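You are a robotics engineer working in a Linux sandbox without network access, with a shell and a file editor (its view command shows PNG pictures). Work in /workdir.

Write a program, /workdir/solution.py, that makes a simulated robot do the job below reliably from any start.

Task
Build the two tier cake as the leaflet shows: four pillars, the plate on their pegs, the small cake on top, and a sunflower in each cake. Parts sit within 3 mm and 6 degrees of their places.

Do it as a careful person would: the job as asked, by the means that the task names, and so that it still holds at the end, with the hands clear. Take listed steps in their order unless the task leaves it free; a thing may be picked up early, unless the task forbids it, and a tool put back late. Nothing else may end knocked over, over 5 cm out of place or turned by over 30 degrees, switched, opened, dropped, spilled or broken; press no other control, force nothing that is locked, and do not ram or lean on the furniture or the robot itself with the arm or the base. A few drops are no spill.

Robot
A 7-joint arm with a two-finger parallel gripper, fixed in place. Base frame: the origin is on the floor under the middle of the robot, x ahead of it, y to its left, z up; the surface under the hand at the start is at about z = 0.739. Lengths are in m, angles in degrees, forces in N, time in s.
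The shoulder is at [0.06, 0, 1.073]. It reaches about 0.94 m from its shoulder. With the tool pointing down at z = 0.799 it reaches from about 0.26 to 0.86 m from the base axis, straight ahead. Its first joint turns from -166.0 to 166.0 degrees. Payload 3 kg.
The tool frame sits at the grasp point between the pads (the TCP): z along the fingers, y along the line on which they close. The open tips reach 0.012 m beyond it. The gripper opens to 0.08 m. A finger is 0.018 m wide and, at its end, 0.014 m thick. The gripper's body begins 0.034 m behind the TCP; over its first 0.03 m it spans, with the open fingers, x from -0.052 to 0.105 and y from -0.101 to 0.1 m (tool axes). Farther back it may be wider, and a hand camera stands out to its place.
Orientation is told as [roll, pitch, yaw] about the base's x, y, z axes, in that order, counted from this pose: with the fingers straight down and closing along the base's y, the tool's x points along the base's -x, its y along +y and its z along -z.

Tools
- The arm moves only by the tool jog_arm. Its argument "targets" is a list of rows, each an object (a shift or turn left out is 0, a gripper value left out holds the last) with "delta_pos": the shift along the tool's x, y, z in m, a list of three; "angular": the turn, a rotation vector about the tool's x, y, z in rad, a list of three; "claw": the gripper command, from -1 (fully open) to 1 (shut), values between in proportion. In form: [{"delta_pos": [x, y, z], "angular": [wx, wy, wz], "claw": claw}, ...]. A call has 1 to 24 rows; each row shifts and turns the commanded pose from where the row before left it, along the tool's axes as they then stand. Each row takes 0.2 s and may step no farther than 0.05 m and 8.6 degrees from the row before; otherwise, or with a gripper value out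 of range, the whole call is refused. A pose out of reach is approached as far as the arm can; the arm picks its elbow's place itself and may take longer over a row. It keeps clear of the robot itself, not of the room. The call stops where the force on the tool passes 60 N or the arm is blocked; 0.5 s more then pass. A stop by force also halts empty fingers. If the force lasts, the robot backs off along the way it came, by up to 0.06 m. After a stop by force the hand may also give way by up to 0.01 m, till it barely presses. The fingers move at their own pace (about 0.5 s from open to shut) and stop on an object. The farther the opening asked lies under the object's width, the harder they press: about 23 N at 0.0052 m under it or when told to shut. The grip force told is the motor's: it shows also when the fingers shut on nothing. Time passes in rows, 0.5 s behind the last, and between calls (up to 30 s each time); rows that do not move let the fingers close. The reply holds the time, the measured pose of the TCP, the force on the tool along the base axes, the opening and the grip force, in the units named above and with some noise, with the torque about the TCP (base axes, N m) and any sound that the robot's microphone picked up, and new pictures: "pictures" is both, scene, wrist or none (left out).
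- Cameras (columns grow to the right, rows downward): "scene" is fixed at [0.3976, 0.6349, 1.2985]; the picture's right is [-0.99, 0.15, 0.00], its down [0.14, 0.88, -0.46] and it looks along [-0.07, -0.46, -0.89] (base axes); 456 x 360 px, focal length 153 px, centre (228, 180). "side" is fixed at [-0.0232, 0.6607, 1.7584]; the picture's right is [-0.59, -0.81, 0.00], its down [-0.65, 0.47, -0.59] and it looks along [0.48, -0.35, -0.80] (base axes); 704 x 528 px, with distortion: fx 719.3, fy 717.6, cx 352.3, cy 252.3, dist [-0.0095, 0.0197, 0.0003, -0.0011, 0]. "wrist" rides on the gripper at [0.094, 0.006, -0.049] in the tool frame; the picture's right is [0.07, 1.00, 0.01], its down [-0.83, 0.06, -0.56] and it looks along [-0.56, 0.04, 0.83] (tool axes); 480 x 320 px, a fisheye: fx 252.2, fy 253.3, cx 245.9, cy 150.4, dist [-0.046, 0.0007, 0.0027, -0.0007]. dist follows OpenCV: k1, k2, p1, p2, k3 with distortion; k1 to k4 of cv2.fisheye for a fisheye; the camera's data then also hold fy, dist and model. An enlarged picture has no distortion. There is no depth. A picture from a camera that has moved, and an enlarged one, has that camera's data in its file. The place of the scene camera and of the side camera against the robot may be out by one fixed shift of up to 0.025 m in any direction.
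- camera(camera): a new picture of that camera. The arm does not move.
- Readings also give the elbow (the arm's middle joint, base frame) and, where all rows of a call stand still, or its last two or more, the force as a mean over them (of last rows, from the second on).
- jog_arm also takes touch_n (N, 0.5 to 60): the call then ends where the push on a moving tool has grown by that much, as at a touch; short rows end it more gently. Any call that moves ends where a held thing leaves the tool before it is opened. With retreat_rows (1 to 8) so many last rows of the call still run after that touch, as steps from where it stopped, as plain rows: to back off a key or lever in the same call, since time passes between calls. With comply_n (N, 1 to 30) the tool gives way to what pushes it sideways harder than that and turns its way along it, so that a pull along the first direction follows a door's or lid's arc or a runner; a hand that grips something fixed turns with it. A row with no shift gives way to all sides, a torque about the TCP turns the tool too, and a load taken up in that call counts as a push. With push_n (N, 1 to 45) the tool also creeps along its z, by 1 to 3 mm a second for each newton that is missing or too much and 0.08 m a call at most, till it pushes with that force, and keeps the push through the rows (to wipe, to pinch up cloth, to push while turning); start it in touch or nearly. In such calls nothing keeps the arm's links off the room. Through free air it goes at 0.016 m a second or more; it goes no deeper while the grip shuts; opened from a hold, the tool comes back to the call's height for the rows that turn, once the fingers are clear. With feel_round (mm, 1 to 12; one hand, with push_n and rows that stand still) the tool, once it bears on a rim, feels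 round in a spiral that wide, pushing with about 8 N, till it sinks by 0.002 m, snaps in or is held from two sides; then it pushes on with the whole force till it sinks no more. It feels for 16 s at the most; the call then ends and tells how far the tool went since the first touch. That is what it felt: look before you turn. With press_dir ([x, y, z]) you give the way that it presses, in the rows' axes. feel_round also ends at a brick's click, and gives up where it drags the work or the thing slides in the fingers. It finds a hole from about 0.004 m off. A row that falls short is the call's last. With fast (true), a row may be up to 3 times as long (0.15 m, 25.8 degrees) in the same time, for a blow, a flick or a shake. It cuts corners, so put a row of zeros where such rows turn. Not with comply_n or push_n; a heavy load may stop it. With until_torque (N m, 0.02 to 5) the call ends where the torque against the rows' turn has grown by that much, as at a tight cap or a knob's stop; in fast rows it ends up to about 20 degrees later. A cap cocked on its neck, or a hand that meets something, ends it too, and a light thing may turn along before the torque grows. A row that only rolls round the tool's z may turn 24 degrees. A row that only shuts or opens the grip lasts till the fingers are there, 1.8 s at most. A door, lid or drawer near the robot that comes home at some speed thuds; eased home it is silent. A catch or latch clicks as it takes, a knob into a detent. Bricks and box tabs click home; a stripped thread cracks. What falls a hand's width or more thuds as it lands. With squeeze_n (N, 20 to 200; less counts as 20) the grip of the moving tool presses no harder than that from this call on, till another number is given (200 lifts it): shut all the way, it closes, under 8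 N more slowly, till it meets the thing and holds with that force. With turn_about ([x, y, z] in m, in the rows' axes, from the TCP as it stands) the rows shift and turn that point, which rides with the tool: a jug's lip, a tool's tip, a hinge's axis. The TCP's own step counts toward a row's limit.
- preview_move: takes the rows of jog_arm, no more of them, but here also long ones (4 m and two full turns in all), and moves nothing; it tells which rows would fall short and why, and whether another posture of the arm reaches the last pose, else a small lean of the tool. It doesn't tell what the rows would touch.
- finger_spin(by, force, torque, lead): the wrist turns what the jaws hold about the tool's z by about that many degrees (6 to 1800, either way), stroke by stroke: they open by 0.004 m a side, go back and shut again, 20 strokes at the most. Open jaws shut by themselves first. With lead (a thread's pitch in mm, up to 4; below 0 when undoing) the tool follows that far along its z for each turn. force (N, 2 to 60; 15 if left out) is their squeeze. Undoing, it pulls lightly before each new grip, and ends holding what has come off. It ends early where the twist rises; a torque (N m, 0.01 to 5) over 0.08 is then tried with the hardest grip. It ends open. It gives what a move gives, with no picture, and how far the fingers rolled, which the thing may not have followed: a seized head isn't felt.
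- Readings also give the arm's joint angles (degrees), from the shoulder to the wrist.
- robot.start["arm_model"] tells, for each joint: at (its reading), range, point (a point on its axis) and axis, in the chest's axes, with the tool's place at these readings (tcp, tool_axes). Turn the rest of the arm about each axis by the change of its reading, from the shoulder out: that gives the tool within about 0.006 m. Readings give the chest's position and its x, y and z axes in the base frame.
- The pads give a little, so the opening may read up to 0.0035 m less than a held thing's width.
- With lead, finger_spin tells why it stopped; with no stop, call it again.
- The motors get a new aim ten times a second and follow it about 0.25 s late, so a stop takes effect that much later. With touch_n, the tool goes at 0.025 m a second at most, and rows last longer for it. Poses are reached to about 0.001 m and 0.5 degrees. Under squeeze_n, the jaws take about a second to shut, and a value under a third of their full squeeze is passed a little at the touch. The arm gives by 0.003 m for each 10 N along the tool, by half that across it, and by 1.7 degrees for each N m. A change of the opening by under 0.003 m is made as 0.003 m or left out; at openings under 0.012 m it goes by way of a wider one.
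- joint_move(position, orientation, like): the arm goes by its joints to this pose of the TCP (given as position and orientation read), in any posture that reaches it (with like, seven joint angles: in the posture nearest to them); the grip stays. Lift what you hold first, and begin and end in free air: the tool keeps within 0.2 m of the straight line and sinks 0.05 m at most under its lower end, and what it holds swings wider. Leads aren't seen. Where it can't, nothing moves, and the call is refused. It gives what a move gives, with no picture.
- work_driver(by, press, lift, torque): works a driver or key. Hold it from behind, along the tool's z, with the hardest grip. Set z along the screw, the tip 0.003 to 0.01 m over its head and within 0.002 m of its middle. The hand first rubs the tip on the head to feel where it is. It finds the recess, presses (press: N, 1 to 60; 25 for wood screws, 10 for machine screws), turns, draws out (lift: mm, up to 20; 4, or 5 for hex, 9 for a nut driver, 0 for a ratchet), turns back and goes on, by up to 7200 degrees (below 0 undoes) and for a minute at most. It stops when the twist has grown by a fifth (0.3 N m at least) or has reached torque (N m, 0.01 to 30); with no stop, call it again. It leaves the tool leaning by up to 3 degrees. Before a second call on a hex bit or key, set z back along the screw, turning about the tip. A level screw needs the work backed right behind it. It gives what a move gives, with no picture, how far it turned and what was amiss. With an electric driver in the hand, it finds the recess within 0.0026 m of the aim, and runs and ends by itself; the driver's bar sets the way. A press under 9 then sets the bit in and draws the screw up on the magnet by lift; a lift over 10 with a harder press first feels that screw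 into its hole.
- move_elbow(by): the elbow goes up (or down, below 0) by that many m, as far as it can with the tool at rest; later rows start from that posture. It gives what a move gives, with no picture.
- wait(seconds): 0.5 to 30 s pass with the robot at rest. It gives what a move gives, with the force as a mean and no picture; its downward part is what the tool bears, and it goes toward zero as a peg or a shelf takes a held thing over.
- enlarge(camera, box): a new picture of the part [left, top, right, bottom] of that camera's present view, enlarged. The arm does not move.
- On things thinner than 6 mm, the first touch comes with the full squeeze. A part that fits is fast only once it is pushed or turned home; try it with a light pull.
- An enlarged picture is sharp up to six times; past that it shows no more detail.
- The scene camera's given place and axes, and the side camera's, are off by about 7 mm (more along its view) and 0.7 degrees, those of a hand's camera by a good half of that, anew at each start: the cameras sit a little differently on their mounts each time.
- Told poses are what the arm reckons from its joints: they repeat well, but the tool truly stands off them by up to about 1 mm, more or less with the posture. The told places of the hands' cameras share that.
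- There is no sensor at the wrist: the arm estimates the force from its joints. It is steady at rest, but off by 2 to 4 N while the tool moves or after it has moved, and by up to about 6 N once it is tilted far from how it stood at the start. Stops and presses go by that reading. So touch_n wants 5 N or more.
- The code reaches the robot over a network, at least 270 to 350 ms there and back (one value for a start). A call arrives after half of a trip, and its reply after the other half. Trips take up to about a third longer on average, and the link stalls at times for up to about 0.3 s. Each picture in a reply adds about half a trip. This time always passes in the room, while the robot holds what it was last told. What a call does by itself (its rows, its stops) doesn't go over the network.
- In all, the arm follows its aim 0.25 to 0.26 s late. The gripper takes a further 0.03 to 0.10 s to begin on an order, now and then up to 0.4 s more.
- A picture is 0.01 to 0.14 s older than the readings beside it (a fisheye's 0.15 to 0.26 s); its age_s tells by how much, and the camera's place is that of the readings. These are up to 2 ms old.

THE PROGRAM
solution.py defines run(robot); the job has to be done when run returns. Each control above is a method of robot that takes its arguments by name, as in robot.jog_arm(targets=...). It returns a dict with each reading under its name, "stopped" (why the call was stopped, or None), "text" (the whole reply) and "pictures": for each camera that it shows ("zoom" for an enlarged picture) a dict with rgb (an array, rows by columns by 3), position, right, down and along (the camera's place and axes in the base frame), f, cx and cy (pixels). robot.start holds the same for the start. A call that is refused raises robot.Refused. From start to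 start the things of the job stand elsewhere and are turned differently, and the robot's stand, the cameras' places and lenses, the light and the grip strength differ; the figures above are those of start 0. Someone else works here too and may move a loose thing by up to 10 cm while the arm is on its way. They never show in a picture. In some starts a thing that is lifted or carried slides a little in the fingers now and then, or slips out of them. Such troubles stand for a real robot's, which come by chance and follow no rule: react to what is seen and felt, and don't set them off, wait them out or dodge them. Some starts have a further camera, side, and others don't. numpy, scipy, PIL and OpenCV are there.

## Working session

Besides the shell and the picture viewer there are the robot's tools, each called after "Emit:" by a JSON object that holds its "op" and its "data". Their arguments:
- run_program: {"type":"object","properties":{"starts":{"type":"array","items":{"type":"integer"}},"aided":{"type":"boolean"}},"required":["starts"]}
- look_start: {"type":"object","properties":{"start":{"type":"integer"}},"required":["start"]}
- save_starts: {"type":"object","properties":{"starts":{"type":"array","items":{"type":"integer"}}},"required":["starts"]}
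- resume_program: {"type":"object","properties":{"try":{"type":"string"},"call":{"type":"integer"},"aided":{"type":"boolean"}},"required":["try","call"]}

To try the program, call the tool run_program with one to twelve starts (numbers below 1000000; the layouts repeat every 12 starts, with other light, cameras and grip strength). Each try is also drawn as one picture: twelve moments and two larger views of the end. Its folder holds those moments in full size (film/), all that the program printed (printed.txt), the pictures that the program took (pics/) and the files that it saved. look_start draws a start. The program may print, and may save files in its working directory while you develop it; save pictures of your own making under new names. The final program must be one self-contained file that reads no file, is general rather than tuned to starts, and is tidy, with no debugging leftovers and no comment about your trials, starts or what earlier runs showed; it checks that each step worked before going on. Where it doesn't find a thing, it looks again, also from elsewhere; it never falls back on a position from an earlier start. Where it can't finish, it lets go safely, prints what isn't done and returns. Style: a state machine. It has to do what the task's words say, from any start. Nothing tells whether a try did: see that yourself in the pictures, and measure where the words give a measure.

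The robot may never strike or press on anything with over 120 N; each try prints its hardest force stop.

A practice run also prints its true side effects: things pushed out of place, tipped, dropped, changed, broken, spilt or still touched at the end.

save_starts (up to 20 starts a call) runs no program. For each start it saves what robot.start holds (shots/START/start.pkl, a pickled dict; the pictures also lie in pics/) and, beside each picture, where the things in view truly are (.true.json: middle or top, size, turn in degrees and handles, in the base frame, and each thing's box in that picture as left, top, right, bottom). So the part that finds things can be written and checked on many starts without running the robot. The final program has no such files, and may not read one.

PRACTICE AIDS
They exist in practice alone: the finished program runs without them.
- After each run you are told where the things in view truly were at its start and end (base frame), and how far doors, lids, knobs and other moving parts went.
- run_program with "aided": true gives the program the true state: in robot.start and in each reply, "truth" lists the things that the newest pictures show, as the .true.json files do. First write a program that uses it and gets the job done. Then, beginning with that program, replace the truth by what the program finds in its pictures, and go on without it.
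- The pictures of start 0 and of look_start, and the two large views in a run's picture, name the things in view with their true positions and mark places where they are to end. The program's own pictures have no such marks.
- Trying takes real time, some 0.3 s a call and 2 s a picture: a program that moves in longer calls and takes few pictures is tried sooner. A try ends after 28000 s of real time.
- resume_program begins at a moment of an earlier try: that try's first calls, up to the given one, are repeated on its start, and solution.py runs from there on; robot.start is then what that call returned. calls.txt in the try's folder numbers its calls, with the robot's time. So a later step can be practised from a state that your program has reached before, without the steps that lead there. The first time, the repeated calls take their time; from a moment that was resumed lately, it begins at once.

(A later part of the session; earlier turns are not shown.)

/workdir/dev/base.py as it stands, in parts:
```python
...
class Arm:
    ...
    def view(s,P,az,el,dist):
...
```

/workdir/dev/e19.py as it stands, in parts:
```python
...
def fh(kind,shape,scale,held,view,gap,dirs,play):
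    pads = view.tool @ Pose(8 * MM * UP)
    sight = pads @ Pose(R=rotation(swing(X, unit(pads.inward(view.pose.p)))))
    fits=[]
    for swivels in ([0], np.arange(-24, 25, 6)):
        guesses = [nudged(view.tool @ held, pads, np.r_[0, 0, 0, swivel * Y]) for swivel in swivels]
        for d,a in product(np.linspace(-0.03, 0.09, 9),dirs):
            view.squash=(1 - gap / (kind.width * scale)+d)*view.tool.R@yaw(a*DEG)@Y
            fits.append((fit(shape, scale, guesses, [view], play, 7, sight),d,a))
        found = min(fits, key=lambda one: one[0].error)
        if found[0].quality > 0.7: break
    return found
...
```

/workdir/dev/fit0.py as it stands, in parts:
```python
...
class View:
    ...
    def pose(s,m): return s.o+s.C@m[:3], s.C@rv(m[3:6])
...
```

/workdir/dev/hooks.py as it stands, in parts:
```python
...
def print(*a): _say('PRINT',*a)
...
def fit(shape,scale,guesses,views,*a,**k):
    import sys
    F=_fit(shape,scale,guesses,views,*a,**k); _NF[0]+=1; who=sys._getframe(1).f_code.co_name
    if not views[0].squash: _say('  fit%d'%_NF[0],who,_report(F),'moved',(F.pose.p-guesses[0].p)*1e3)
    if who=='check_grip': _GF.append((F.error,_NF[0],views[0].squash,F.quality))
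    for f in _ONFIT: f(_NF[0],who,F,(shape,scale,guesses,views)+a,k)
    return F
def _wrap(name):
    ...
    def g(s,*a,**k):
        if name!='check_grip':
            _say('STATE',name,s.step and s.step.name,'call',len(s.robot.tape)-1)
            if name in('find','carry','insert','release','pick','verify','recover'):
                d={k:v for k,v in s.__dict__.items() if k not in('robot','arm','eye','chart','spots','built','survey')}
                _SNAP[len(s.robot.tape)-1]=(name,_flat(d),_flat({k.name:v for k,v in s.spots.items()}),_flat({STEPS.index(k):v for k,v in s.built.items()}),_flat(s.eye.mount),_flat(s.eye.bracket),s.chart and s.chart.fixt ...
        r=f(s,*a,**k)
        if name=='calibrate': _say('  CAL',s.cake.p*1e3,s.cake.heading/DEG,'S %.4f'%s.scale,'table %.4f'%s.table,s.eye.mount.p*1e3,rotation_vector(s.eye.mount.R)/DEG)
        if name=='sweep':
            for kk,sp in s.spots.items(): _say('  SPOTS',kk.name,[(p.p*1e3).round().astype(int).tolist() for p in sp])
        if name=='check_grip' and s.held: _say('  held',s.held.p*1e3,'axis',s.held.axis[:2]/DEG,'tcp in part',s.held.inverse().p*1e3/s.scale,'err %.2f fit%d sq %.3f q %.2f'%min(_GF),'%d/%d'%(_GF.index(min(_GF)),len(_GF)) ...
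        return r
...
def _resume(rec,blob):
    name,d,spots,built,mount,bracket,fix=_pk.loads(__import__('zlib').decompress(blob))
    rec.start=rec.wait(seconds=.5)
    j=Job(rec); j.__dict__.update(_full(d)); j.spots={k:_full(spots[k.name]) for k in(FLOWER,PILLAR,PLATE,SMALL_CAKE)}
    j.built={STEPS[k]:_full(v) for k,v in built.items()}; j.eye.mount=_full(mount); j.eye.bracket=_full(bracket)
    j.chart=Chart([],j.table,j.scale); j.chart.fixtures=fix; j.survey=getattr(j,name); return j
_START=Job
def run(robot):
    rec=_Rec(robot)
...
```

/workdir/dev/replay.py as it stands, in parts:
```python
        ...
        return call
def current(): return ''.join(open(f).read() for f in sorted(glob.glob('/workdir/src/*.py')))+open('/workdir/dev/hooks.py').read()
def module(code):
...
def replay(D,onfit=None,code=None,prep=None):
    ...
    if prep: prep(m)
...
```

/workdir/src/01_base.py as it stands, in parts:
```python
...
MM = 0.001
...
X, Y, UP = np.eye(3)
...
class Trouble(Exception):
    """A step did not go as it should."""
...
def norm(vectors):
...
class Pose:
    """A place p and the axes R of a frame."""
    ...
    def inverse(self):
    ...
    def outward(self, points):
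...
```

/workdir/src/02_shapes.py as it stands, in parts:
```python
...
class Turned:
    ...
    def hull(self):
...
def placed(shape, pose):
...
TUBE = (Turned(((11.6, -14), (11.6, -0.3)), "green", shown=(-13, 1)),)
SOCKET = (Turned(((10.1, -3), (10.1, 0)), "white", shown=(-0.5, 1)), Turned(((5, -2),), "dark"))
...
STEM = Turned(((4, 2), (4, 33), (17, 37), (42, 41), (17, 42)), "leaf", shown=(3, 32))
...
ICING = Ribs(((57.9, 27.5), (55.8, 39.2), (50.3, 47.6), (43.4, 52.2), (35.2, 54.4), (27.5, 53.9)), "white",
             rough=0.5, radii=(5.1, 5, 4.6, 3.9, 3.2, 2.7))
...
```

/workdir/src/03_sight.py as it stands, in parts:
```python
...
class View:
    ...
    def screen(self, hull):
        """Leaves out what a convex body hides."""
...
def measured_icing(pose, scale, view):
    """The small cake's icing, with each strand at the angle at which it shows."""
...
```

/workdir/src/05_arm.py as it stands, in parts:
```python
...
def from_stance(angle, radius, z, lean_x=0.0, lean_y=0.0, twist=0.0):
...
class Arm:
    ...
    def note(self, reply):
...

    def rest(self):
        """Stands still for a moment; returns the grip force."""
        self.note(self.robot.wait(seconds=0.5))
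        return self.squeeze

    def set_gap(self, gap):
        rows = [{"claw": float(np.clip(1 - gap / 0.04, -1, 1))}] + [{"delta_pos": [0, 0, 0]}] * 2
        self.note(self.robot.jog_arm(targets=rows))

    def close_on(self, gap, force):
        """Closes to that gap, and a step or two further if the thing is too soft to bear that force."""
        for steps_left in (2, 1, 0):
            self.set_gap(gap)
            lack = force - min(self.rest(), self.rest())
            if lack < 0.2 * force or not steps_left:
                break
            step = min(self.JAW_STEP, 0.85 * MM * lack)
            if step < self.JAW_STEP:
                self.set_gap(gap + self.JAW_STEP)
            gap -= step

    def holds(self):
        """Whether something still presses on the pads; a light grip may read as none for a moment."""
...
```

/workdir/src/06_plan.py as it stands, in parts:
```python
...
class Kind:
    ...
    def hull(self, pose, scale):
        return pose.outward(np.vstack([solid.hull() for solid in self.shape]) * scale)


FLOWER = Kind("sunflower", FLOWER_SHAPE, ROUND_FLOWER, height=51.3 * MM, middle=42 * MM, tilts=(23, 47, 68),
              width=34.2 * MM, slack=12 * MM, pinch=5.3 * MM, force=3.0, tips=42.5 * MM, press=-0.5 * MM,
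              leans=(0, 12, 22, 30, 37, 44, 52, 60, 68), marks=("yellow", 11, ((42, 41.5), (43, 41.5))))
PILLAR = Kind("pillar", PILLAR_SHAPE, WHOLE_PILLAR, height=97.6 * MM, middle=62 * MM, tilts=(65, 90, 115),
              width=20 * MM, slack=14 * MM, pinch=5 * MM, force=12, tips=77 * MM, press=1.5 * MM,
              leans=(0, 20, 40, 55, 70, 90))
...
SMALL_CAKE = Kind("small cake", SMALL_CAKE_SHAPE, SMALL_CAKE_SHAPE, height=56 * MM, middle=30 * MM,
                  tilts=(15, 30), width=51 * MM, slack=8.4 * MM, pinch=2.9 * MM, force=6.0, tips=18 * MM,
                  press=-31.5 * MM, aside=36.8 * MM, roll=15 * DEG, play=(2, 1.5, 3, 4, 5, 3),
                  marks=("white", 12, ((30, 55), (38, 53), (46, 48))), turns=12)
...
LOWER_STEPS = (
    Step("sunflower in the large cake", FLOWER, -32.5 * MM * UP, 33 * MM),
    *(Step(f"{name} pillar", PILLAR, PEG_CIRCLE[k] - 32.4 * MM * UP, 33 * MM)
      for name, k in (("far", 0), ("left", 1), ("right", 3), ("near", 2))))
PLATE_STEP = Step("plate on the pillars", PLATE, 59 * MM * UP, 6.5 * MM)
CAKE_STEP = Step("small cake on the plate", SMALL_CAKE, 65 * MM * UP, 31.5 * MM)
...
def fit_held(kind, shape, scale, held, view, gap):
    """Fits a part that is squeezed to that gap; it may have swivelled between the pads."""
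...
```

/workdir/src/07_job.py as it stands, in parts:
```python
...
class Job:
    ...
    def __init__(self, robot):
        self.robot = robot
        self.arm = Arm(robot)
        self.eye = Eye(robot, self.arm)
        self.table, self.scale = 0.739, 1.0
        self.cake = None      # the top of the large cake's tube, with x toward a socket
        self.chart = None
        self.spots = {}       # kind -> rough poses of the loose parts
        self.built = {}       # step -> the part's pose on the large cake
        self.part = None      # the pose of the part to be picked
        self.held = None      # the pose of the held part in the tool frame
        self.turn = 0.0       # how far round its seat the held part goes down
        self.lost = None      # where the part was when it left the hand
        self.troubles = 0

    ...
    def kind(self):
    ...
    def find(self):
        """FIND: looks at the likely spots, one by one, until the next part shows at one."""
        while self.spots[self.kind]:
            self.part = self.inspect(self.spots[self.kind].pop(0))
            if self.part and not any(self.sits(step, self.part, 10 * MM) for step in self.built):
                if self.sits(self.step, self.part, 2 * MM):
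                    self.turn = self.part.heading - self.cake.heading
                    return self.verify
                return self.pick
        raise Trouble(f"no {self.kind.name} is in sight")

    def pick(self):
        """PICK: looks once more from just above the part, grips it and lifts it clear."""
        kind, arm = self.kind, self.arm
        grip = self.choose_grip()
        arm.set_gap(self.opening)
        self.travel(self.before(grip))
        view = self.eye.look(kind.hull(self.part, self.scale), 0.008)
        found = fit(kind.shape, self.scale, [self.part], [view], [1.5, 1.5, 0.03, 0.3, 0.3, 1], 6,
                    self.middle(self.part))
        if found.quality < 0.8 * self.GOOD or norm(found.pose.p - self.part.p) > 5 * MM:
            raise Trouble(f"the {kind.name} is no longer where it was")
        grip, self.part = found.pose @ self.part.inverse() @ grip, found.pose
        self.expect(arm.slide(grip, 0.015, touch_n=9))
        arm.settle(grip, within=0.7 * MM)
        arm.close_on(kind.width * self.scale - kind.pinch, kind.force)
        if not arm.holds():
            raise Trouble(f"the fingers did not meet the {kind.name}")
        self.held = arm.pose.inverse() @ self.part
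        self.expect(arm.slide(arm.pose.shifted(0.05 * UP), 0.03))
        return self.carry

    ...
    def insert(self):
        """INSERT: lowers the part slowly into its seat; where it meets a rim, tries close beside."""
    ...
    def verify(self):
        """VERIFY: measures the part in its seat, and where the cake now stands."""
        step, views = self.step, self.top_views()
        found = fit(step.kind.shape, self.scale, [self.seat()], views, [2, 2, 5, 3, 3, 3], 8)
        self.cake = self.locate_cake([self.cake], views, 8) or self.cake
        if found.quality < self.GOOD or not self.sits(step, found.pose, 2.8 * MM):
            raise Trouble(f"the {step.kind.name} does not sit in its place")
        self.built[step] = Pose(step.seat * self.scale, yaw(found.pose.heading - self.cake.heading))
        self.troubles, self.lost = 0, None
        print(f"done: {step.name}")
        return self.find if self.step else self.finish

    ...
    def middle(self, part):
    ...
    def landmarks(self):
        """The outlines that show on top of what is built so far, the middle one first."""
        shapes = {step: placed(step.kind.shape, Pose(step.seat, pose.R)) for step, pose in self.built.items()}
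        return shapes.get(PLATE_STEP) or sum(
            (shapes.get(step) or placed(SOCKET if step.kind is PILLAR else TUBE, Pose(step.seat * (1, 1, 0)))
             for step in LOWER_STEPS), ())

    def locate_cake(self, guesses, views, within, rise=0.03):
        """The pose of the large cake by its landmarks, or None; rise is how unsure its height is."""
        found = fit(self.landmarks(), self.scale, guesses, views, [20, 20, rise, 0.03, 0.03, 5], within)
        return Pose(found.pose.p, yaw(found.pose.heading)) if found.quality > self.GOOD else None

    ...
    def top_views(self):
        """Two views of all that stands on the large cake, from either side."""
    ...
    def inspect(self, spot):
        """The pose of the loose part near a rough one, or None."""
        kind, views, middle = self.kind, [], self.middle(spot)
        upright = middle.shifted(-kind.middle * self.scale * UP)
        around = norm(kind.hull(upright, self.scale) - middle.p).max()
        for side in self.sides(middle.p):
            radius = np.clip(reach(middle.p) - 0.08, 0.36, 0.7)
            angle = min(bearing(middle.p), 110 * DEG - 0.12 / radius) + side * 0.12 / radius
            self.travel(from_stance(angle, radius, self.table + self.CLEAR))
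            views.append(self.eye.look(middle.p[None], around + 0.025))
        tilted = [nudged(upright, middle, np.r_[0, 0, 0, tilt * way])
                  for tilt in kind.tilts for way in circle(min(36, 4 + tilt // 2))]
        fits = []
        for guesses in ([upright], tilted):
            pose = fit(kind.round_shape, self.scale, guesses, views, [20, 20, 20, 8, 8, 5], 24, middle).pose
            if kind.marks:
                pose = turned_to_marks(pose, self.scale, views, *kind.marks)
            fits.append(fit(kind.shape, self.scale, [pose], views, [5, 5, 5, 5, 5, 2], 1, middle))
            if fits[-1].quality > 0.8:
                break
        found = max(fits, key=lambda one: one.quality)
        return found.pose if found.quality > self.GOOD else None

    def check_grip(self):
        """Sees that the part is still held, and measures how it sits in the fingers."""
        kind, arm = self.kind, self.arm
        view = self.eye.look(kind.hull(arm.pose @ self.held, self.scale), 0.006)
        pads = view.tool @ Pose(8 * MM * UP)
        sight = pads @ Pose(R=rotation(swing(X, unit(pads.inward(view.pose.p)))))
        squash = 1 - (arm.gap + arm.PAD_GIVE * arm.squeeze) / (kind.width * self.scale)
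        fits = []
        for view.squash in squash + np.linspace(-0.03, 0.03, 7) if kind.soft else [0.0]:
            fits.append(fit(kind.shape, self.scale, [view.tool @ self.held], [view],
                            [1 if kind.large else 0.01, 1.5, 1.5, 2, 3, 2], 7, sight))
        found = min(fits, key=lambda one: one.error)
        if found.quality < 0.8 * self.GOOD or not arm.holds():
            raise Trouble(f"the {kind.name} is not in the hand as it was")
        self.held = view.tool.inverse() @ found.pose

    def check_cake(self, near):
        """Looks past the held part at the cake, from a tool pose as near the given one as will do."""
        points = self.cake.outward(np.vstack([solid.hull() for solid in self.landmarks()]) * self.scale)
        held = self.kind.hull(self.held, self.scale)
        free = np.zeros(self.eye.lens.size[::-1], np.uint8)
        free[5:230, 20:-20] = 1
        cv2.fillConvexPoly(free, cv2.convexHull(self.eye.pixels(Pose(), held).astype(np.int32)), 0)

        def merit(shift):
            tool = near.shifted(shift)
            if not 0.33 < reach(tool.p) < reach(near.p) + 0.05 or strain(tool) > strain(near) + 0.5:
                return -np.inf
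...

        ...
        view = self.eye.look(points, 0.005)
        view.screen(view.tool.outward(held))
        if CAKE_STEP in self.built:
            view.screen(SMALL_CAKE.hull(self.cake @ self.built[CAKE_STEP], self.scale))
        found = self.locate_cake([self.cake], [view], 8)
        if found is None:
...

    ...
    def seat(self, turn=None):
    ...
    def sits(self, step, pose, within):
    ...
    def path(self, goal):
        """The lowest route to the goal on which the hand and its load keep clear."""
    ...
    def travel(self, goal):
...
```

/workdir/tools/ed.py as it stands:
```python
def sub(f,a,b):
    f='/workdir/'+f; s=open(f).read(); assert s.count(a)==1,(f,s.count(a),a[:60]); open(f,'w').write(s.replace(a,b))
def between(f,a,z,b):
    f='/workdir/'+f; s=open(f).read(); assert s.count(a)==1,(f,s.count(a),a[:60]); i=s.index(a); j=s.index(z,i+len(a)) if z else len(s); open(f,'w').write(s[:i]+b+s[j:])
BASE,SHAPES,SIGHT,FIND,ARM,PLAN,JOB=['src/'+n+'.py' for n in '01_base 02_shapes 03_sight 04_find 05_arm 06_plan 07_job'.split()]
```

```bash
cd /workdir && python - <<'E'
exec(open('tools/ed.py').read())
between(ARM,'    def rest(self):','    def set_gap','''    def rest(self):
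        self.note(self.robot.wait(seconds=0.5))

''')
between(ARM,'    def close_on(self, gap, force):','            if lack < 0.2','''    def squeeze_to(self, gap):
        """Closes to that gap; returns the grip force once the jaws have come to rest."""
        self.set_gap(gap)
        self.rest()
        for _ in range(6):
            last_gap, last_squeeze = self.gap, self.squeeze
            self.rest()
            if abs(self.gap - last_gap) < 0.4 * MM and abs(self.squeeze - last_squeeze) < 1 and self.gap > gap - MM:
                break
        return self.squeeze

    def close_on(self, gap, force):
        """Closes to that gap, and a step or two further if the thing is too soft to bear that force."""
        for steps_left in (2, 1, 0):
            lack = force - self.squeeze_to(gap)
''')
sub(PLAN,'pinch=5.3 * MM, force=3.0','pinch=5.3 * MM, force=2.6')
sub(PLAN,'pinch=2.9 * MM','pinch=4.2 * MM')
sub(PLAN,'''        return pose.outward(np.vstack([solid.hull() for solid in self.shape]) * scale)
''','''        return pose.outward(np.vstack([solid.hull() for solid in self.shape]) * scale)

    def close_shape(self, pose, scale, view):
        """Its shape with the details that tell its tilt in the hand."""
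        if self is SMALL_CAKE:
            return self.shape + (measured_icing(pose, scale, view),)
        return self.shape + ((STEM,) if self is FLOWER else ())
''')
sub(JOB,'''        self.turn = 0.0 ''','''        self.shape = ()       # the held part's outlines
        self.turn = 0.0 ''')
sub(JOB,'''        self.held = arm.pose.inverse() @ self.part
''','''        self.held, self.shape = arm.pose.inverse() @ self.part, kind.close_shape(self.part, self.scale, view)
''')
between(JOB,'''        pads = view.tool @ Pose(8 * MM * UP)''','''        if found.quality < 0.8 * self.GOOD or not arm.holds()''','''        found = fit_held(kind, self.shape, self.scale, self.held, view, arm.gap + arm.PAD_GIVE * arm.squeeze)
''')
sub(JOB,'''                if self.sits(self.step, self.part, 2 * MM):
                    self.turn = self.part.heading - self.cake.heading
                    return self.verify
                return self.pick
''','''                on_post = self.step is CAKE_STEP and norm(self.part.p - self.seat().p) < 9 * MM
                return self.verify if on_post else self.pick
''')
between(JOB,'''        step, views = self.step, self.top_views()''','''            raise Trouble(f"the {step.kind.name} does not sit''','''        step, views = self.step, self.top_views()
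        # The soft ring shows less exactly than it sits once it lies flat round its post.
        freedom, within = (0.3, 4.5 * MM) if step is CAKE_STEP else (4, 2.8 * MM)
        found = fit(step.kind.shape, self.scale, [self.seat()], views, [2, 2, freedom, freedom, freedom, 3], 8)
        self.cake = self.locate_cake([self.cake], views, 8) or self.cake
        if found.quality < self.GOOD or not self.sits(step, found.pose, within):
''')
between(JOB,'''        return shapes.get(PLATE_STEP) or sum(''','''    def locate_cake''','''        if PLATE_STEP in shapes:
            return shapes[PLATE_STEP][:1] if CAKE_STEP in shapes else shapes[PLATE_STEP]
        return sum((shapes.get(step) or placed(SOCKET if step.kind is PILLAR else TUBE, Pose(step.seat * (1, 1, 0)))
                    for step in LOWER_STEPS), ())

''')
sub(JOB,'''        if CAKE_STEP in self.built:
            view.screen(SMALL_CAKE.hull(self.cake @ self.built[CAKE_STEP], self.scale))
''','')
sub(JOB,'''        found = fit(self.landmarks(), self.scale, guesses''','''        for view in views if CAKE_STEP in self.built else ():
            view.screen(SMALL_CAKE.hull(guesses[0] @ self.built[CAKE_STEP], self.scale))
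        found = fit(self.landmarks(), self.scale, guesses''')
sub(JOB,'''            self.travel(from_stance(angle, radius, self.table + self.CLEAR))''','''            self.travel(from_stance(angle, radius, max(self.table + self.CLEAR, middle.p[2] + 0.18)))''')
s=open('dev/hooks.py').read()
s=s.replace("if k not in('robot','arm','eye','chart','spots','built','survey')}","if k not in('robot','arm','eye','chart','spots','built','survey','shape')}; d['_ang']=s.shape and getattr(s.shape[-1],'angles',())")
s=s.replace("j.survey=getattr(j,name); return j","j.survey=getattr(j,name)\n    j.shape=j.kind.shape+(replace(ICING,angles=j._ang),) if getattr(j,'_ang',0) else j.kind.shape\n    return j")
open('dev/hooks.py','w').write(s)
E
./mk && grep -h -A12 "STATE verify sunflower in the small" runs/032_start60/log.txt | cut -c1-200 | grep fit; grep -h "locate_cake" runs/032_start6[0-4]/log.txt | grep 78.4 | cut -c1-220
```

```text
 810.6   fit153 verify q 0.90 p [453.03 201.85 931.49] tilt [-0.63  1.04] hd 158.3 17.1:0.85/171 40.25:0.85/264 38.85:0.94/264 moved [-0.88 -0.06  0.86]
 810.6   fit154 locate_cake q 0.43 p [454.22 202.4  838.43] tilt [-0. -0.] hd 39.1 78.4:0.70/456 4.25:0.04/272 3.9:0.15/66 moved [0.31 0.49 0.  ]
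 536.6   fit76 locate_cake q 0.80 p [453.91 201.91 838.43] tilt [ 0.01 -0.02] hd 38.7 17.1:0.97/166 40.25:0.87/264 38.85:0.90/264 3:0.78/482 10.1:0.24/56 5:0.14/72 moved [-0.13 -0.07 -0.  ]
 672.2   fit97 locate_cake q 0.93 p [454.46 202.4  838.44] tilt [ 0.01 -0.  ] hd 38.7 78.4:0.96/157 4.25:0.79/81 3.9:0.87/33 moved [0.55 0.5  0.01]
 706.9   fit120 locate_cake q 0.47 p [454.   202.26 838.43] tilt [-0.  0.] hd 40.4 78.4:0.69/456 4.25:0.04/272 3.9:0.66/66 moved [0.08 0.35 0.  ]
 770.3   fit131 locate_cake q 0.87 p [454.39 202.05 838.43] tilt [-0. -0.] hd 38.7 78.4:0.87/102 4.25:0.00/0 3.9:0.00/0 moved [0.48 0.15 0.  ]
 810.6   fit154 locate_cake q 0.43 p [454.22 202.4  838.43] tilt [-0. -0.] hd 39.1 78.4:0.70/456 4.25:0.04/272 3.9:0.15/66 moved [0.31 0.49 0.  ]
 631.6   fit97 locate_cake q 0.91 p [258.48 488.04 839.8 ] tilt [0.01 0.  ] hd 105.0 78.4:0.89/124 4.25:0.89/89 3.9:0.00/0 moved [0.18 0.67 0.01]
 663.3   fit120 locate_cake q 0.47 p [257.64 488.15 839.79] tilt [ 0.01 -0.  ] hd 107.6 78.4:0.67/456 4.25:0.06/272 3.9:0.66/66 moved [-0.66  0.78  0.  ]
 732.1   fit122 locate_cake q 0.23 p [219.47 436.1  839.78] tilt [-0.  0.] hd 101.4 78.4:0.34/125 4.25:0.11/102 3.9:0.11/33 moved [ 1.12  2.52 -0.  ]
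 737.4   fit124 locate_cake q 0.58 p [257.69 488.28 839.79] tilt [ 0.01 -0.  ] hd 86.8 78.4:0.81/220 4.25:0.16/136 3.9:0.58/33 moved [ 0.01 -0.    0.  ]
 850.2   fit138 locate_cake q 0.26 p [219.43 436.66 839.78] tilt [ 0. -0.] hd 54.2 78.4:0.38/123 4.25:0.15/102 3.9:0.11/33 moved [ 0.39 -0.06  0.  ]
 855.5   fit140 locate_cake q 0.58 p [257.38 488.25 839.78] tilt [ 0. -0.] hd 79.4 78.4:0.84/220 4.25:0.13/136 3.9:0.50/33 moved [-0.01  0.    0.  ]
 975.2   fit154 locate_cake q 0.54 p [257.64 488.22 839.78] tilt [ 0. -0.] hd 47.3 78.4:0.73/220 4.25:0.14/136 3.9:0.74/33 moved [-0. -0. -0.]
1086.6   fit168 locate_cake q 0.55 p [257.62 488.31 839.79] tilt [ 0. -0.] hd 49.6 78.4:0.73/220 4.25:0.13/136 3.9:0.87/33 moved [-0. -0.  0.]
1193.4   fit182 locate_cake q 0.25 p [219.25 436.81 839.78] tilt [ 0. -0.] hd 53.6 78.4:0.35/125 4.25:0.15/102 3.9:0.11/33 moved [2.67 2.79 0.  ]
1197.0   fit184 locate_cake q 0.58 p [257.68 488.23 839.78] tilt [ 0. -0.] hd 31.7 78.4:0.83/220 4.25:0.08/136 3.9:0.76/33 moved [ 0. -0.  0.]
1313.3   fit198 locate_cake q 0.27 p [218.89 437.09 839.78] tilt [-0.  0.] hd 51.1 78.4:0.36/122 4.25:0.21/102 3.9:0.08/33 moved [ 1.3   0.76 -0.  ]
1318.9   fit200 locate_cake q 0.56 p [257.57 488.24 839.78] tilt [ 0. -0.] hd 62.7 78.4:0.83/220 4.25:0.12/136 3.9:0.50/33 moved [ 0.01 -0.    0.  ]
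1441.1   fit214 locate_cake q 0.53 p [257.55 488.18 839.78] tilt [ 0. -0.] hd 64.9 78.4:0.74/220 4.25:0.12/136 3.9:0.71/33 moved [-0.01  0.01  0.  ]
1563.8   fit228 locate_cake q 0.53 p [257.62 488.25 839.78] tilt [ 0. -0.] hd 49.7 78.4:0.74/220 4.25:0.12/136 3.9:0.66/33 moved [0.   0.01 0.  ]
 664.1   fit97 locate_cake q 0.90 p [326.13 396.73 832.89] tilt [-0.    0.01] hd 68.3 78.4:0.90/142 4.25:0.93/68 3.9:0.52/28 moved [-0.05  0.32  0.  ]
 694.2   fit120 locate_cake q 0.50 p [325.3  396.85 832.89] tilt [0.   0.01] hd 69.7 78.4:0.68/456 4.25:0.11/272 3.9:0.77/66 moved [-0.88  0.44  0.  ]
 741.8   fit131 locate_cake q 0.92 p [325.38 397.   832.89] tilt [0. 0.] hd 68.4 78.4:0.92/151 4.25:0.00/0 3.9:0.00/0 moved [-0.79  0.59 -0.  ]
 767.9   fit154 locate_cake q 0.45 p [325.52 396.53 832.89] tilt [0.   0.01] hd 67.4 78.4:0.72/456 4.25:0.06/272 3.9:0.20/66 moved [-0.66  0.12 -0.  ]
 664.5   fit97 locate_cake q 0.96 p [508.25 147.12 842.97] tilt [-0.01  0.01] hd 59.3 78.4:0.93/141 4.25:0.95/102 3.9:0.87/33 moved [-0.62  0.01  0.  ]
 695.1   fit120 locate_cake q 0.51 p [508.57 147.63 842.97] tilt [0. 0.] hd 60.4 78.4:0.68/456 4.25:0.11/272 3.9:0.83/66 moved [-0.3   0.52  0.  ]
 758.7   fit131 locate_cake q 0.92 p [508.69 147.78 842.97] tilt [-0. -0.] hd 60.4 78.4:0.92/144 4.25:0.00/0 3.9:0.00/0 moved [ 0.11  0.15 -0.  ]
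 792.9   fit154 locate_cake q 0.45 p [508.57 147.9  842.97] tilt [0. 0.] hd 61.3 78.4:0.71/456 4.25:0.08/272 3.9:0.22/66 moved [-0.01  0.26  0.  ]
 178.7   fit13 locate_cake q 0.93 p [341.78 461.74 825.39] tilt [-0. -0.] hd 35.7 11.6:0.91/48 10.1:0.77/61 5:0.95/89 moved [-0.32  0.05 -0.  ]
 632.2   fit97 locate_cake q 0.98 p [342.45 461.42 825.4 ] tilt [ 0. -0.] hd 35.9 78.4:0.96/143 4.25:0.93/68 3.9:0.79/19 moved [-0.37  0.17  0.  ]
 665.8   fit120 locate_cake q 0.49 p [341.93 461.26 825.39] tilt [-0. -0.] hd 37.2 78.4:0.68/456 4.25:0.06/272 3.9:0.86/66 moved [-0.89  0.    0.  ]
 784.5   fit139 locate_cake q 0.15 p [317.06 413.39 825.39] tilt [-0. -0.] hd 8.0 78.4:0.14/136 4.25:0.24/68 3.9:0.00/33 moved [ 0.76 -0.23  0.  ]
 788.2   fit141 locate_cake q 0.51 p [341.92 461.22 825.39] tilt [-0. -0.] hd 71.7 78.4:0.67/170 4.25:0.11/112 3.9:0.87/33 moved [0.   0.04 0.  ]
 855.3   fit158 locate_cake q 0.80 p [341.99 461.44 825.39] tilt [0. 0.] hd 71.7 78.4:0.80/45 4.25:0.00/0 3.9:0.00/0 moved [ 0.07  0.22 -0.  ]
 883.6   fit181 locate_cake q 0.44 p [342.14 461.08 825.39] tilt [-0. -0.] hd 73.6 78.4:0.71/456 4.25:0.06/272 3.9:0.06/66 moved [ 0.22 -0.14  0.  ]
```

```bash
cd /workdir && ./mk && cat > tools/res.py <<'E'
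import glob,sys,re
for D in sorted(glob.glob('/workdir/runs/'+sys.argv[1]+'_*'),key=lambda d:int(d.split('start')[1])):
    L=open(D+'/log.txt').read().split('\n')
    print(D.split('/')[-1],'|'.join(' '.join(l.split()).replace('PRINT ','')[:110] for l in L if ('PRINT' in l and 'PRINT done' not in l) or 'CRASH' in l))
E
```

```text
(no output)
```

Emit:
{"op": "run_program", "data": {"starts": [61,69,72,73,74,75,76,77,78,79,80,82], "aided": true}}

```text
start 61: the program ran to its end; ended at 162 s after 96 calls; force stops 0; side effects: tc flower0 is still touched; picture: runs/036_start61/film.png
truly, at the start (base frame, m): large lemon ring cake middle [0.258, 0.486, 0.792], turned -120.0 degrees; white cake pillar middle [0.016, 0.559, 0.799], turned 161.0 degrees; white cake pillar middle [0.043, 0.603, 0.799], turned -120.0 degrees; white cake pillar middle [0.071, 0.647, 0.799], turned 130.0 degrees; white cake pillar middle [0.098, 0.691, 0.799], turned 61.0 degrees; sunflower pick middle [-0.081, 0.785, 0.771], turned 35.0 degrees; white separator plate middle [0.593, 0.377, 0.764], turned -36.0 degrees; red velvet top tier middle [0.416, 0.163, 0.801], turned 147.0 degrees; sunflower pick middle [0.218, 0.854, 0.771], turned 47.0 degrees; pillar block middle [0.057, 0.625, 0.764], turned -32.0 degrees
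truly, at the end (base frame, m): large lemon ring cake middle [0.258, 0.486, 0.792], turned -120.0 degrees; white cake pillar middle [0.016, 0.559, 0.799], turned 161.0 degrees; white cake pillar middle [0.043, 0.603, 0.799], turned -120.0 degrees; white cake pillar middle [0.071, 0.647, 0.799], turned 130.0 degrees; white cake pillar middle [0.098, 0.691, 0.799], turned 61.0 degrees; sunflower pick middle [-0.081, 0.784, 0.82], turned 35.0 degrees; white separator plate middle [0.593, 0.377, 0.764], turned -36.0 degrees; red velvet top tier middle [0.416, 0.163, 0.801], turned 147.0 degrees; sunflower pick middle [0.218, 0.854, 0.771], turned 47.0 degrees; flower block middle [0.022, 0.752, 0.764], turned -30.0 degrees; pillar block middle [0.057, 0.625, 0.764], turned -32.0 degrees

start 69: the program ran to its end; ended at 172 s after 101 calls; force stops 0; side effects: tc flower0 is still touched; picture: runs/036_start69/film.png
truly, at the start (base frame, m): large lemon ring cake middle [0.595, 0.14, 0.784], turned -98.0 degrees; white cake pillar middle [0.393, 0.366, 0.79], turned -67.0 degrees; white cake pillar middle [0.443, 0.359, 0.79], turned -132.0 degrees; white cake pillar middle [0.494, 0.351, 0.79], turned 30.0 degrees; white cake pillar middle [0.544, 0.344, 0.79], turned -17.0 degrees; sunflower pick middle [0.376, 0.477, 0.762], turned -104.0 degrees; white separator plate middle [0.636, -0.138, 0.755], turned -81.0 degrees; red velvet top tier middle [0.446, -0.283, 0.794], turned -56.0 degrees; sunflower pick middle [0.695, 0.58, 0.762], turned -8.0 degrees; pillar block middle [0.468, 0.355, 0.756], turned -98.0 degrees
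truly, at the end (base frame, m): large lemon ring cake middle [0.595, 0.14, 0.784], turned -98.0 degrees; white cake pillar middle [0.393, 0.366, 0.79], turned -67.0 degrees; white cake pillar middle [0.443, 0.359, 0.79], turned -132.0 degrees; white cake pillar middle [0.494, 0.351, 0.79], turned 30.0 degrees; white cake pillar middle [0.544, 0.344, 0.79], turned -17.0 degrees; sunflower pick middle [0.377, 0.478, 0.813], turned -104.0 degrees; white separator plate middle [0.636, -0.138, 0.755], turned -81.0 degrees; red velvet top tier middle [0.446, -0.283, 0.794], turned -56.0 degrees; sunflower pick middle [0.695, 0.58, 0.762], turned -8.0 degrees; pillar block middle [0.468, 0.355, 0.756], turned -98.0 degrees; flower block middle [0.571, 0.465, 0.756], turned -80.0 degrees

start 72: the program ran to its end; ended at 164 s after 99 calls; force stops 0; side effects: tc flower0 is still touched; picture: runs/036_start72/film.png
truly, at the start (base frame, m): large lemon ring cake middle [0.454, 0.202, 0.789], turned -96.0 degrees; white cake pillar middle [0.306, 0.417, 0.796], turned 109.0 degrees; white cake pillar middle [0.358, 0.433, 0.796], turned -37.0 degrees; white cake pillar middle [0.41, 0.448, 0.796], turned -4.0 degrees; white cake pillar middle [0.462, 0.464, 0.796], turned 155.0 degrees; sunflower pick middle [0.585, 0.542, 0.766], turned 171.0 degrees; white separator plate middle [0.575, -0.087, 0.759], turned -82.0 degrees; red velvet top tier middle [0.386, -0.138, 0.797], turned 104.0 degrees; sunflower pick middle [0.571, 0.72, 0.766], turned -130.0 degrees
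truly, at the end (base frame, m): large lemon ring cake middle [0.454, 0.202, 0.789], turned -96.0 degrees; white cake pillar middle [0.306, 0.417, 0.796], turned 109.0 degrees; white cake pillar middle [0.358, 0.433, 0.796], turned -37.0 degrees; white cake pillar middle [0.41, 0.448, 0.796], turned -4.0 degrees; white cake pillar middle [0.462, 0.464, 0.796], turned 155.0 degrees; sunflower pick middle [0.585, 0.543, 0.816], turned 171.0 degrees; white separator plate middle [0.575, -0.087, 0.759], turned -82.0 degrees; red velvet top tier middle [0.386, -0.138, 0.797], turned 104.0 degrees; sunflower pick middle [0.571, 0.72, 0.766], turned -130.0 degrees; flower block middle [0.447, 0.612, 0.759], turned -89.0 degrees; pillar block middle [0.384, 0.441, 0.759], turned -73.0 degrees

start 73: the program ran to its end; ended at 171 s after 97 calls; force stops 0; side effects: tc flower0 is still touched; picture: runs/036_start73/film.png
truly, at the start (base frame, m): large lemon ring cake middle [0.258, 0.486, 0.792], turned -120.0 degrees; white cake pillar middle [0.016, 0.559, 0.799], turned 161.0 degrees; white cake pillar middle [0.043, 0.603, 0.799], turned -120.0 degrees; white cake pillar middle [0.071, 0.647, 0.799], turned 130.0 degrees; white cake pillar middle [0.098, 0.691, 0.799], turned 61.0 degrees; sunflower pick middle [-0.081, 0.785, 0.771], turned 35.0 degrees; white separator plate middle [0.593, 0.377, 0.764], turned -36.0 degrees; red velvet top tier middle [0.416, 0.163, 0.801], turned 147.0 degrees; sunflower pick middle [0.218, 0.854, 0.771], turned 47.0 degrees; pillar block middle [0.057, 0.625, 0.764], turned -32.0 degrees; flower block middle [0.022, 0.752, 0.764], turned -30.0 degrees
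truly, at the end (base frame, m): large lemon ring cake middle [0.258, 0.486, 0.792], turned -120.0 degrees; white cake pillar middle [0.016, 0.559, 0.799], turned 161.0 degrees; white cake pillar middle [0.043, 0.603, 0.799], turned -120.0 degrees; white cake pillar middle [0.071, 0.647, 0.799], turned 130.0 degrees; white cake pillar middle [0.098, 0.691, 0.799], turned 61.0 degrees; sunflower pick middle [-0.081, 0.785, 0.82], turned 35.0 degrees; white separator plate middle [0.593, 0.377, 0.764], turned -36.0 degrees; red velvet top tier middle [0.416, 0.163, 0.801], turned 147.0 degrees; sunflower pick middle [0.218, 0.854, 0.771], turned 47.0 degrees; flower block middle [0.022, 0.752, 0.764], turned -30.0 degrees; pillar block middle [0.057, 0.625, 0.764], turned -32.0 degrees

start 74: the program ran to its end; ended at 165 s after 98 calls; force stops 0; side effects: tc flower0 is still touched; picture: runs/036_start74/film.png
truly, at the start (base frame, m): large lemon ring cake middle [0.326, 0.396, 0.785], turned -67.0 degrees; white cake pillar middle [0.163, 0.547, 0.792], turned 34.0 degrees; white cake pillar middle [0.21, 0.573, 0.792], turned -147.0 degrees; white cake pillar middle [0.256, 0.6, 0.792], turned -168.0 degrees; white cake pillar middle [0.303, 0.626, 0.792], turned 162.0 degrees; sunflower pick middle [-0.034, 0.696, 0.762], turned 100.0 degrees; white separator plate middle [0.664, 0.132, 0.755], turned -113.0 degrees; red velvet top tier middle [0.47, 0.007, 0.793], turned -146.0 degrees; sunflower pick middle [0.07, 0.779, 0.762], turned 13.0 degrees; pillar block middle [0.233, 0.587, 0.755], turned -60.0 degrees; flower block middle [0.095, 0.652, 0.755], turned -52.0 degrees
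truly, at the end (base frame, m): large lemon ring cake middle [0.326, 0.396, 0.785], turned -67.0 degrees; white cake pillar middle [0.163, 0.547, 0.792], turned 34.0 degrees; white cake pillar middle [0.21, 0.573, 0.792], turned -147.0 degrees; white cake pillar middle [0.256, 0.6, 0.792], turned -168.0 degrees; white cake pillar middle [0.303, 0.626, 0.792], turned 162.0 degrees; sunflower pick middle [-0.034, 0.696, 0.812], turned 100.0 degrees; white separator plate middle [0.664, 0.132, 0.755], turned -113.0 degrees; red velvet top tier middle [0.47, 0.007, 0.793], turned -146.0 degrees; sunflower pick middle [0.07, 0.779, 0.762], turned 13.0 degrees; flower block middle [0.095, 0.652, 0.755], turned -52.0 degrees; pillar block middle [0.233, 0.587, 0.755], turned -60.0 degrees

start 75: the program ran to its end; ended at 171 s after 100 calls; force stops 0; side effects: tc flower0 is still touched; picture: runs/036_start75/film.png
truly, at the start (base frame, m): large lemon ring cake middle [0.509, 0.147, 0.794], turned -76.0 degrees; white cake pillar middle [0.459, 0.395, 0.801], turned 86.0 degrees; white cake pillar middle [0.512, 0.399, 0.801], turned 40.0 degrees; white cake pillar middle [0.564, 0.404, 0.801], turned -35.0 degrees; white cake pillar middle [0.617, 0.408, 0.801], turned -79.0 degrees; sunflower pick middle [0.422, 0.501, 0.772], turned 175.0 degrees; white separator plate middle [0.621, -0.211, 0.765], turned 88.0 degrees; red velvet top tier middle [0.422, -0.186, 0.804], turned 169.0 degrees; sunflower pick middle [0.691, 0.61, 0.772], turned -104.0 degrees; round riser middle [0.433, -0.205, 0.761], turned -102.0 degrees
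truly, at the end (base frame, m): large lemon ring cake middle [0.509, 0.147, 0.794], turned -76.0 degrees; white cake pillar middle [0.459, 0.395, 0.801], turned 86.0 degrees; white cake pillar middle [0.512, 0.399, 0.801], turned 40.0 degrees; white cake pillar middle [0.564, 0.404, 0.801], turned -35.0 degrees; white cake pillar middle [0.617, 0.408, 0.801], turned -79.0 degrees; sunflower pick middle [0.422, 0.501, 0.821], turned 175.0 degrees; white separator plate middle [0.621, -0.211, 0.765], turned 88.0 degrees; red velvet top tier middle [0.422, -0.186, 0.804], turned 169.0 degrees; sunflower pick middle [0.691, 0.61, 0.772], turned -104.0 degrees; flower block middle [0.553, 0.534, 0.765], turned -93.0 degrees; pillar block middle [0.538, 0.401, 0.765], turned -85.0 degrees

start 76: the program ran to its end; ended at 164 s after 98 calls; force stops 0; side effects: tc flower0 is still touched; picture: runs/036_start76/film.png
truly, at the start (base frame, m): large lemon ring cake middle [0.342, 0.462, 0.779], turned -9.0 degrees; white cake pillar middle [0.063, 0.554, 0.786], turned -100.0 degrees; white cake pillar middle [0.102, 0.587, 0.786], turned -93.0 degrees; white cake pillar middle [0.142, 0.62, 0.786], turned -42.0 degrees; white cake pillar middle [0.181, 0.653, 0.786], turned 56.0 degrees; sunflower pick middle [-0.078, 0.668, 0.757], turned 119.0 degrees; white separator plate middle [0.629, 0.292, 0.75], turned -54.0 degrees; red velvet top tier middle [0.505, 0.143, 0.788], turned -23.0 degrees; sunflower pick middle [0.095, 0.822, 0.757], turned 95.0 degrees; pillar block middle [0.122, 0.603, 0.751], turned -50.0 degrees; flower block middle [0.101, 0.717, 0.76], turned 130.0 degrees
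truly, at the end (base frame, m): large lemon ring cake middle [0.342, 0.462, 0.779], turned -9.0 degrees; white cake pillar middle [0.063, 0.554, 0.786], turned -100.0 degrees; white cake pillar middle [0.102, 0.587, 0.786], turned -93.0 degrees; white cake pillar middle [0.142, 0.62, 0.786], turned -42.0 degrees; white cake pillar middle [0.181, 0.653, 0.786], turned 56.0 degrees; sunflower pick middle [-0.078, 0.667, 0.808], turned 119.0 degrees; white separator plate middle [0.629, 0.292, 0.75], turned -54.0 degrees; red velvet top tier middle [0.505, 0.143, 0.788], turned -23.0 degrees; sunflower pick middle [0.095, 0.822, 0.757], turned 95.0 degrees; flower block middle [0.101, 0.717, 0.76], turned 130.0 degrees; pillar block middle [0.122, 0.603, 0.751], turned -50.0 degrees

start 77: the program ran to its end; ended at 179 s after 102 calls; force stops 0; side effects: tc flower0 is still touched; picture: runs/036_start77/film.png
truly, at the start (base frame, m): large lemon ring cake middle [0.56, 0.161, 0.785], turned -82.0 degrees; white cake pillar middle [0.422, 0.411, 0.792], turned -175.0 degrees; white cake pillar middle [0.47, 0.39, 0.792], turned 141.0 degrees; white cake pillar middle [0.518, 0.369, 0.792], turned -17.0 degrees; white cake pillar middle [0.566, 0.349, 0.792], turned 94.0 degrees; sunflower pick middle [0.484, 0.63, 0.763], turned -163.0 degrees; white separator plate middle [0.608, -0.203, 0.756], turned 174.0 degrees; red velvet top tier middle [0.374, -0.219, 0.795], turned -65.0 degrees; sunflower pick middle [0.686, 0.495, 0.763], turned 14.0 degrees; round riser middle [0.393, -0.21, 0.752], turned -79.0 degrees; leaflet middle [0.844, -0.107, 0.876], turned -90.0 degrees
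truly, at the end (base frame, m): large lemon ring cake middle [0.56, 0.161, 0.785], turned -82.0 degrees; white cake pillar middle [0.422, 0.411, 0.792], turned -175.0 degrees; white cake pillar middle [0.47, 0.39, 0.792], turned 141.0 degrees; white cake pillar middle [0.518, 0.369, 0.792], turned -17.0 degrees; white cake pillar middle [0.566, 0.349, 0.792], turned 94.0 degrees; sunflower pick middle [0.483, 0.631, 0.814], turned -163.0 degrees; white separator plate middle [0.608, -0.203, 0.756], turned 174.0 degrees; red velvet top tier middle [0.374, -0.219, 0.795], turned -65.0 degrees; sunflower pick middle [0.686, 0.495, 0.763], turned 14.0 degrees; flower block middle [0.524, 0.537, 0.757], turned -71.0 degrees; pillar block middle [0.494, 0.38, 0.757], turned -114.0 degrees

start 78: the program ran to its end; ended at 163 s after 98 calls; force stops 0; side effects: tc flower0 is still touched; picture: runs/036_start78/film.png
truly, at the start (base frame, m): large lemon ring cake middle [0.436, 0.236, 0.782], turned -172.0 degrees; white cake pillar middle [0.415, 0.485, 0.789], turned -175.0 degrees; white cake pillar middle [0.467, 0.491, 0.789], turned 3.0 degrees; white cake pillar middle [0.519, 0.497, 0.789], turned 46.0 degrees; white cake pillar middle [0.571, 0.502, 0.789], turned 15.0 degrees; sunflower pick middle [0.4, 0.672, 0.76], turned 160.0 degrees; white separator plate middle [0.549, -0.029, 0.753], turned 33.0 degrees; red velvet top tier middle [0.396, -0.114, 0.792], turned 161.0 degrees; sunflower pick middle [0.595, 0.67, 0.754], turned -124.0 degrees; round riser middle [0.382, -0.126, 0.749], turned -103.0 degrees
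truly, at the end (base frame, m): large lemon ring cake middle [0.436, 0.236, 0.782], turned -172.0 degrees; white cake pillar middle [0.415, 0.485, 0.789], turned -175.0 degrees; white cake pillar middle [0.467, 0.491, 0.789], turned 3.0 degrees; white cake pillar middle [0.519, 0.497, 0.789], turned 46.0 degrees; white cake pillar middle [0.571, 0.502, 0.789], turned 15.0 degrees; sunflower pick middle [0.4, 0.672, 0.811], turned 159.0 degrees; white separator plate middle [0.549, -0.029, 0.753], turned 33.0 degrees; red velvet top tier middle [0.396, -0.114, 0.792], turned 161.0 degrees; sunflower pick middle [0.595, 0.67, 0.754], turned -124.0 degrees; flower block middle [0.539, 0.687, 0.753], turned -45.0 degrees; pillar block middle [0.493, 0.494, 0.753], turned -84.0 degrees

start 79: the program ran to its end; ended at 174 s after 101 calls; force stops 0; side effects: tc flower0 is still touched; picture: runs/036_start79/film.png
truly, at the start (base frame, m): large lemon ring cake middle [0.566, -0.349, 0.788], turned -128.0 degrees; white cake pillar middle [0.647, -0.092, 0.795], turned -64.0 degrees; white cake pillar middle [0.686, -0.131, 0.795], turned 144.0 degrees; white cake pillar middle [0.725, -0.169, 0.795], turned 120.0 degrees; white cake pillar middle [0.764, -0.208, 0.795], turned 52.0 degrees; sunflower pick middle [0.812, 0.024, 0.765], turned 153.0 degrees; white separator plate middle [0.37, -0.57, 0.758], turned -139.0 degrees; red velvet top tier middle [0.23, -0.453, 0.796], turned -80.0 degrees; sunflower pick middle [0.942, -0.121, 0.765], turned 17.0 degrees; round riser middle [0.208, -0.456, 0.752], turned -100.0 degrees
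truly, at the end (base frame, m): large lemon ring cake middle [0.566, -0.349, 0.788], turned -128.0 degrees; white cake pillar middle [0.647, -0.092, 0.795], turned -64.0 degrees; white cake pillar middle [0.686, -0.131, 0.795], turned 144.0 degrees; white cake pillar middle [0.725, -0.169, 0.795], turned 120.0 degrees; white cake pillar middle [0.764, -0.208, 0.795], turned 52.0 degrees; sunflower pick middle [0.812, 0.024, 0.815], turned 152.0 degrees; white separator plate middle [0.37, -0.57, 0.758], turned -139.0 degrees; red velvet top tier middle [0.23, -0.453, 0.796], turned -80.0 degrees; sunflower pick middle [0.942, -0.121, 0.765], turned 17.0 degrees; flower block middle [0.756, -0.059, 0.758], turned -138.0 degrees; pillar block middle [0.705, -0.15, 0.758], turned -135.0 degrees

start 80: the program ran to its end; ended at 171 s after 100 calls; force stops 0; side effects: tc flower0 is still touched; picture: runs/036_start80/film.png
truly, at the start (base frame, m): large lemon ring cake middle [0.514, 0.272, 0.792], turned -135.0 degrees; white cake pillar middle [0.294, 0.403, 0.799], turned -131.0 degrees; white cake pillar middle [0.333, 0.436, 0.799], turned 141.0 degrees; white cake pillar middle [0.373, 0.469, 0.799], turned 125.0 degrees; white cake pillar middle [0.412, 0.502, 0.799], turned 166.0 degrees; sunflower pick middle [0.171, 0.545, 0.775], turned 42.0 degrees; white separator plate middle [0.792, 0.125, 0.764], turned -57.0 degrees; red velvet top tier middle [0.598, 0.046, 0.802], turned 180.0 degrees; sunflower pick middle [0.494, 0.665, 0.771], turned -103.0 degrees; flower block middle [0.197, 0.519, 0.764], turned -19.0 degrees; pillar block middle [0.353, 0.453, 0.764], turned -50.0 degrees
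truly, at the end (base frame, m): large lemon ring cake middle [0.514, 0.272, 0.792], turned -135.0 degrees; white cake pillar middle [0.294, 0.403, 0.799], turned -131.0 degrees; white cake pillar middle [0.333, 0.436, 0.799], turned 141.0 degrees; white cake pillar middle [0.373, 0.469, 0.799], turned 125.0 degrees; white cake pillar middle [0.412, 0.502, 0.799], turned 166.0 degrees; sunflower pick middle [0.171, 0.545, 0.826], turned 40.0 degrees; white separator plate middle [0.792, 0.125, 0.764], turned -57.0 degrees; red velvet top tier middle [0.598, 0.046, 0.802], turned 180.0 degrees; sunflower pick middle [0.494, 0.665, 0.771], turned -103.0 degrees; flower block middle [0.197, 0.519, 0.764], turned -19.0 degrees; pillar block middle [0.353, 0.453, 0.764], turned -50.0 degrees

start 82: the program ran to its end; ended at 182 s after 101 calls; force stops 0; side effects: tc flower0 is still touched; picture: runs/036_start82/film.png
truly, at the start (base frame, m): large lemon ring cake middle [0.577, 0.217, 0.786], turned -110.0 degrees; white cake pillar middle [0.467, 0.437, 0.793], turned 42.0 degrees; white cake pillar middle [0.52, 0.439, 0.793], turned 103.0 degrees; white cake pillar middle [0.573, 0.441, 0.793], turned 85.0 degrees; white cake pillar middle [0.627, 0.443, 0.793], turned -151.0 degrees; sunflower pick middle [0.481, 0.674, 0.764], turned 177.0 degrees; white separator plate middle [0.608, -0.085, 0.757], turned 100.0 degrees; red velvet top tier middle [0.42, -0.134, 0.794], turned 103.0 degrees; sunflower pick middle [0.692, 0.633, 0.764], turned 162.0 degrees; flower block middle [0.519, 0.571, 0.757], turned -59.0 degrees; pillar block middle [0.547, 0.44, 0.757], turned -88.0 degrees
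truly, at the end (base frame, m): large lemon ring cake middle [0.577, 0.217, 0.786], turned -110.0 degrees; white cake pillar middle [0.467, 0.437, 0.793], turned 42.0 degrees; white cake pillar middle [0.52, 0.439, 0.793], turned 103.0 degrees; white cake pillar middle [0.573, 0.441, 0.793], turned 85.0 degrees; white cake pillar middle [0.627, 0.443, 0.793], turned -151.0 degrees; sunflower pick middle [0.481, 0.673, 0.813], turned 177.0 degrees; white separator plate middle [0.608, -0.085, 0.757], turned 100.0 degrees; red velvet top tier middle [0.42, -0.134, 0.794], turned 103.0 degrees; sunflower pick middle [0.692, 0.633, 0.764], turned 162.0 degrees; flower block middle [0.519, 0.571, 0.757], turned -59.0 degrees; pillar block middle [0.547, 0.44, 0.757], turned -88.0 degrees
```

```bash
cd /workdir && python tools/res.py 036
```

```text
036_start61 161.0 CRASH Traceback (most recent call last):
036_start69 171.6 CRASH Traceback (most recent call last):
036_start72 163.1 CRASH Traceback (most recent call last):
036_start73 170.1 CRASH Traceback (most recent call last):
036_start74 164.3 CRASH Traceback (most recent call last):
036_start75 170.6 CRASH Traceback (most recent call last):
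036_start76 163.3 CRASH Traceback (most recent call last):
036_start77 178.1 CRASH Traceback (most recent call last):
036_start78 161.9 CRASH Traceback (most recent call last):
036_start79 173.2 CRASH Traceback (most recent call last):
036_start80 170.1 CRASH Traceback (most recent call last):
036_start82 181.4 CRASH Traceback (most recent call last):
```

```bash
cd /workdir && tail -8 runs/036_start61/log.txt | cut -c1-200
```

```text
  File "solution.py", line 1109, in carry
    self.check_grip()
    ~~~~~~~~~~~~~~~^^
  File "solution.py", line 1434, in g
    if name=='check_grip' and s.held: _say('  held',s.held.p*1e3,'axis',s.held.axis[:2]/DEG,'tcp in part',s.held.inverse().p*1e3/s.scale,'err %.2f fit%d sq %.3f q %.2f'%min(_GF),'%d/%d'%(_GF.index(min
                                                                                                                                                                         ~~~^^^^^
ValueError: min() iterable argument is empty
```

```bash
cd /workdir && sed -i "s/who=sys._getframe(1).f_code.co_name/who=sys._getframe(1).f_code.co_name.replace('fit_held','check_grip')/" dev/hooks.py && cat > dev/smoke.py <<'E'
import sys; sys.path.insert(0,'/workdir/dev')
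from replay import *
for D in sys.argv[1:]:
    m=replay('/workdir/runs/'+D,code=current())
    print(D,'\n'.join(l[:900] for l in m._LOG if 'PRINT' in l or 'CRASH' in l))
E
./mk; (python dev/smoke.py 032_start62 & python dev/smoke.py 032_start70; wait); rm -rf runs/036_* runs/034_*; df -h . | tail -1
```

```text
032_start70  217.1 PRINT done: sunflower in the large cake
 288.1 PRINT done: far pillar
 364.9 PRINT done: left pillar
 438.7 PRINT done: right pillar
 518.0 PRINT done: near pillar
 587.3 PRINT done: plate on the pillars
 675.2 PRINT done: small cake on the plate
 769.3 PRINT done: sunflower in the small cake
 772.4 PRINT the cake is built
032_start62  212.1 PRINT done: sunflower in the large cake
 283.5 PRINT done: far pillar
 367.2 PRINT done: left pillar
 443.0 PRINT done: right pillar
 526.1 PRINT done: near pillar
 607.0 PRINT done: plate on the pillars
 694.2 PRINT done: small cake on the plate
 767.9 PRINT done: sunflower in the small cake
 770.6 PRINT the cake is built
/dev/vda        252G  3.2G   78G   4% /
```

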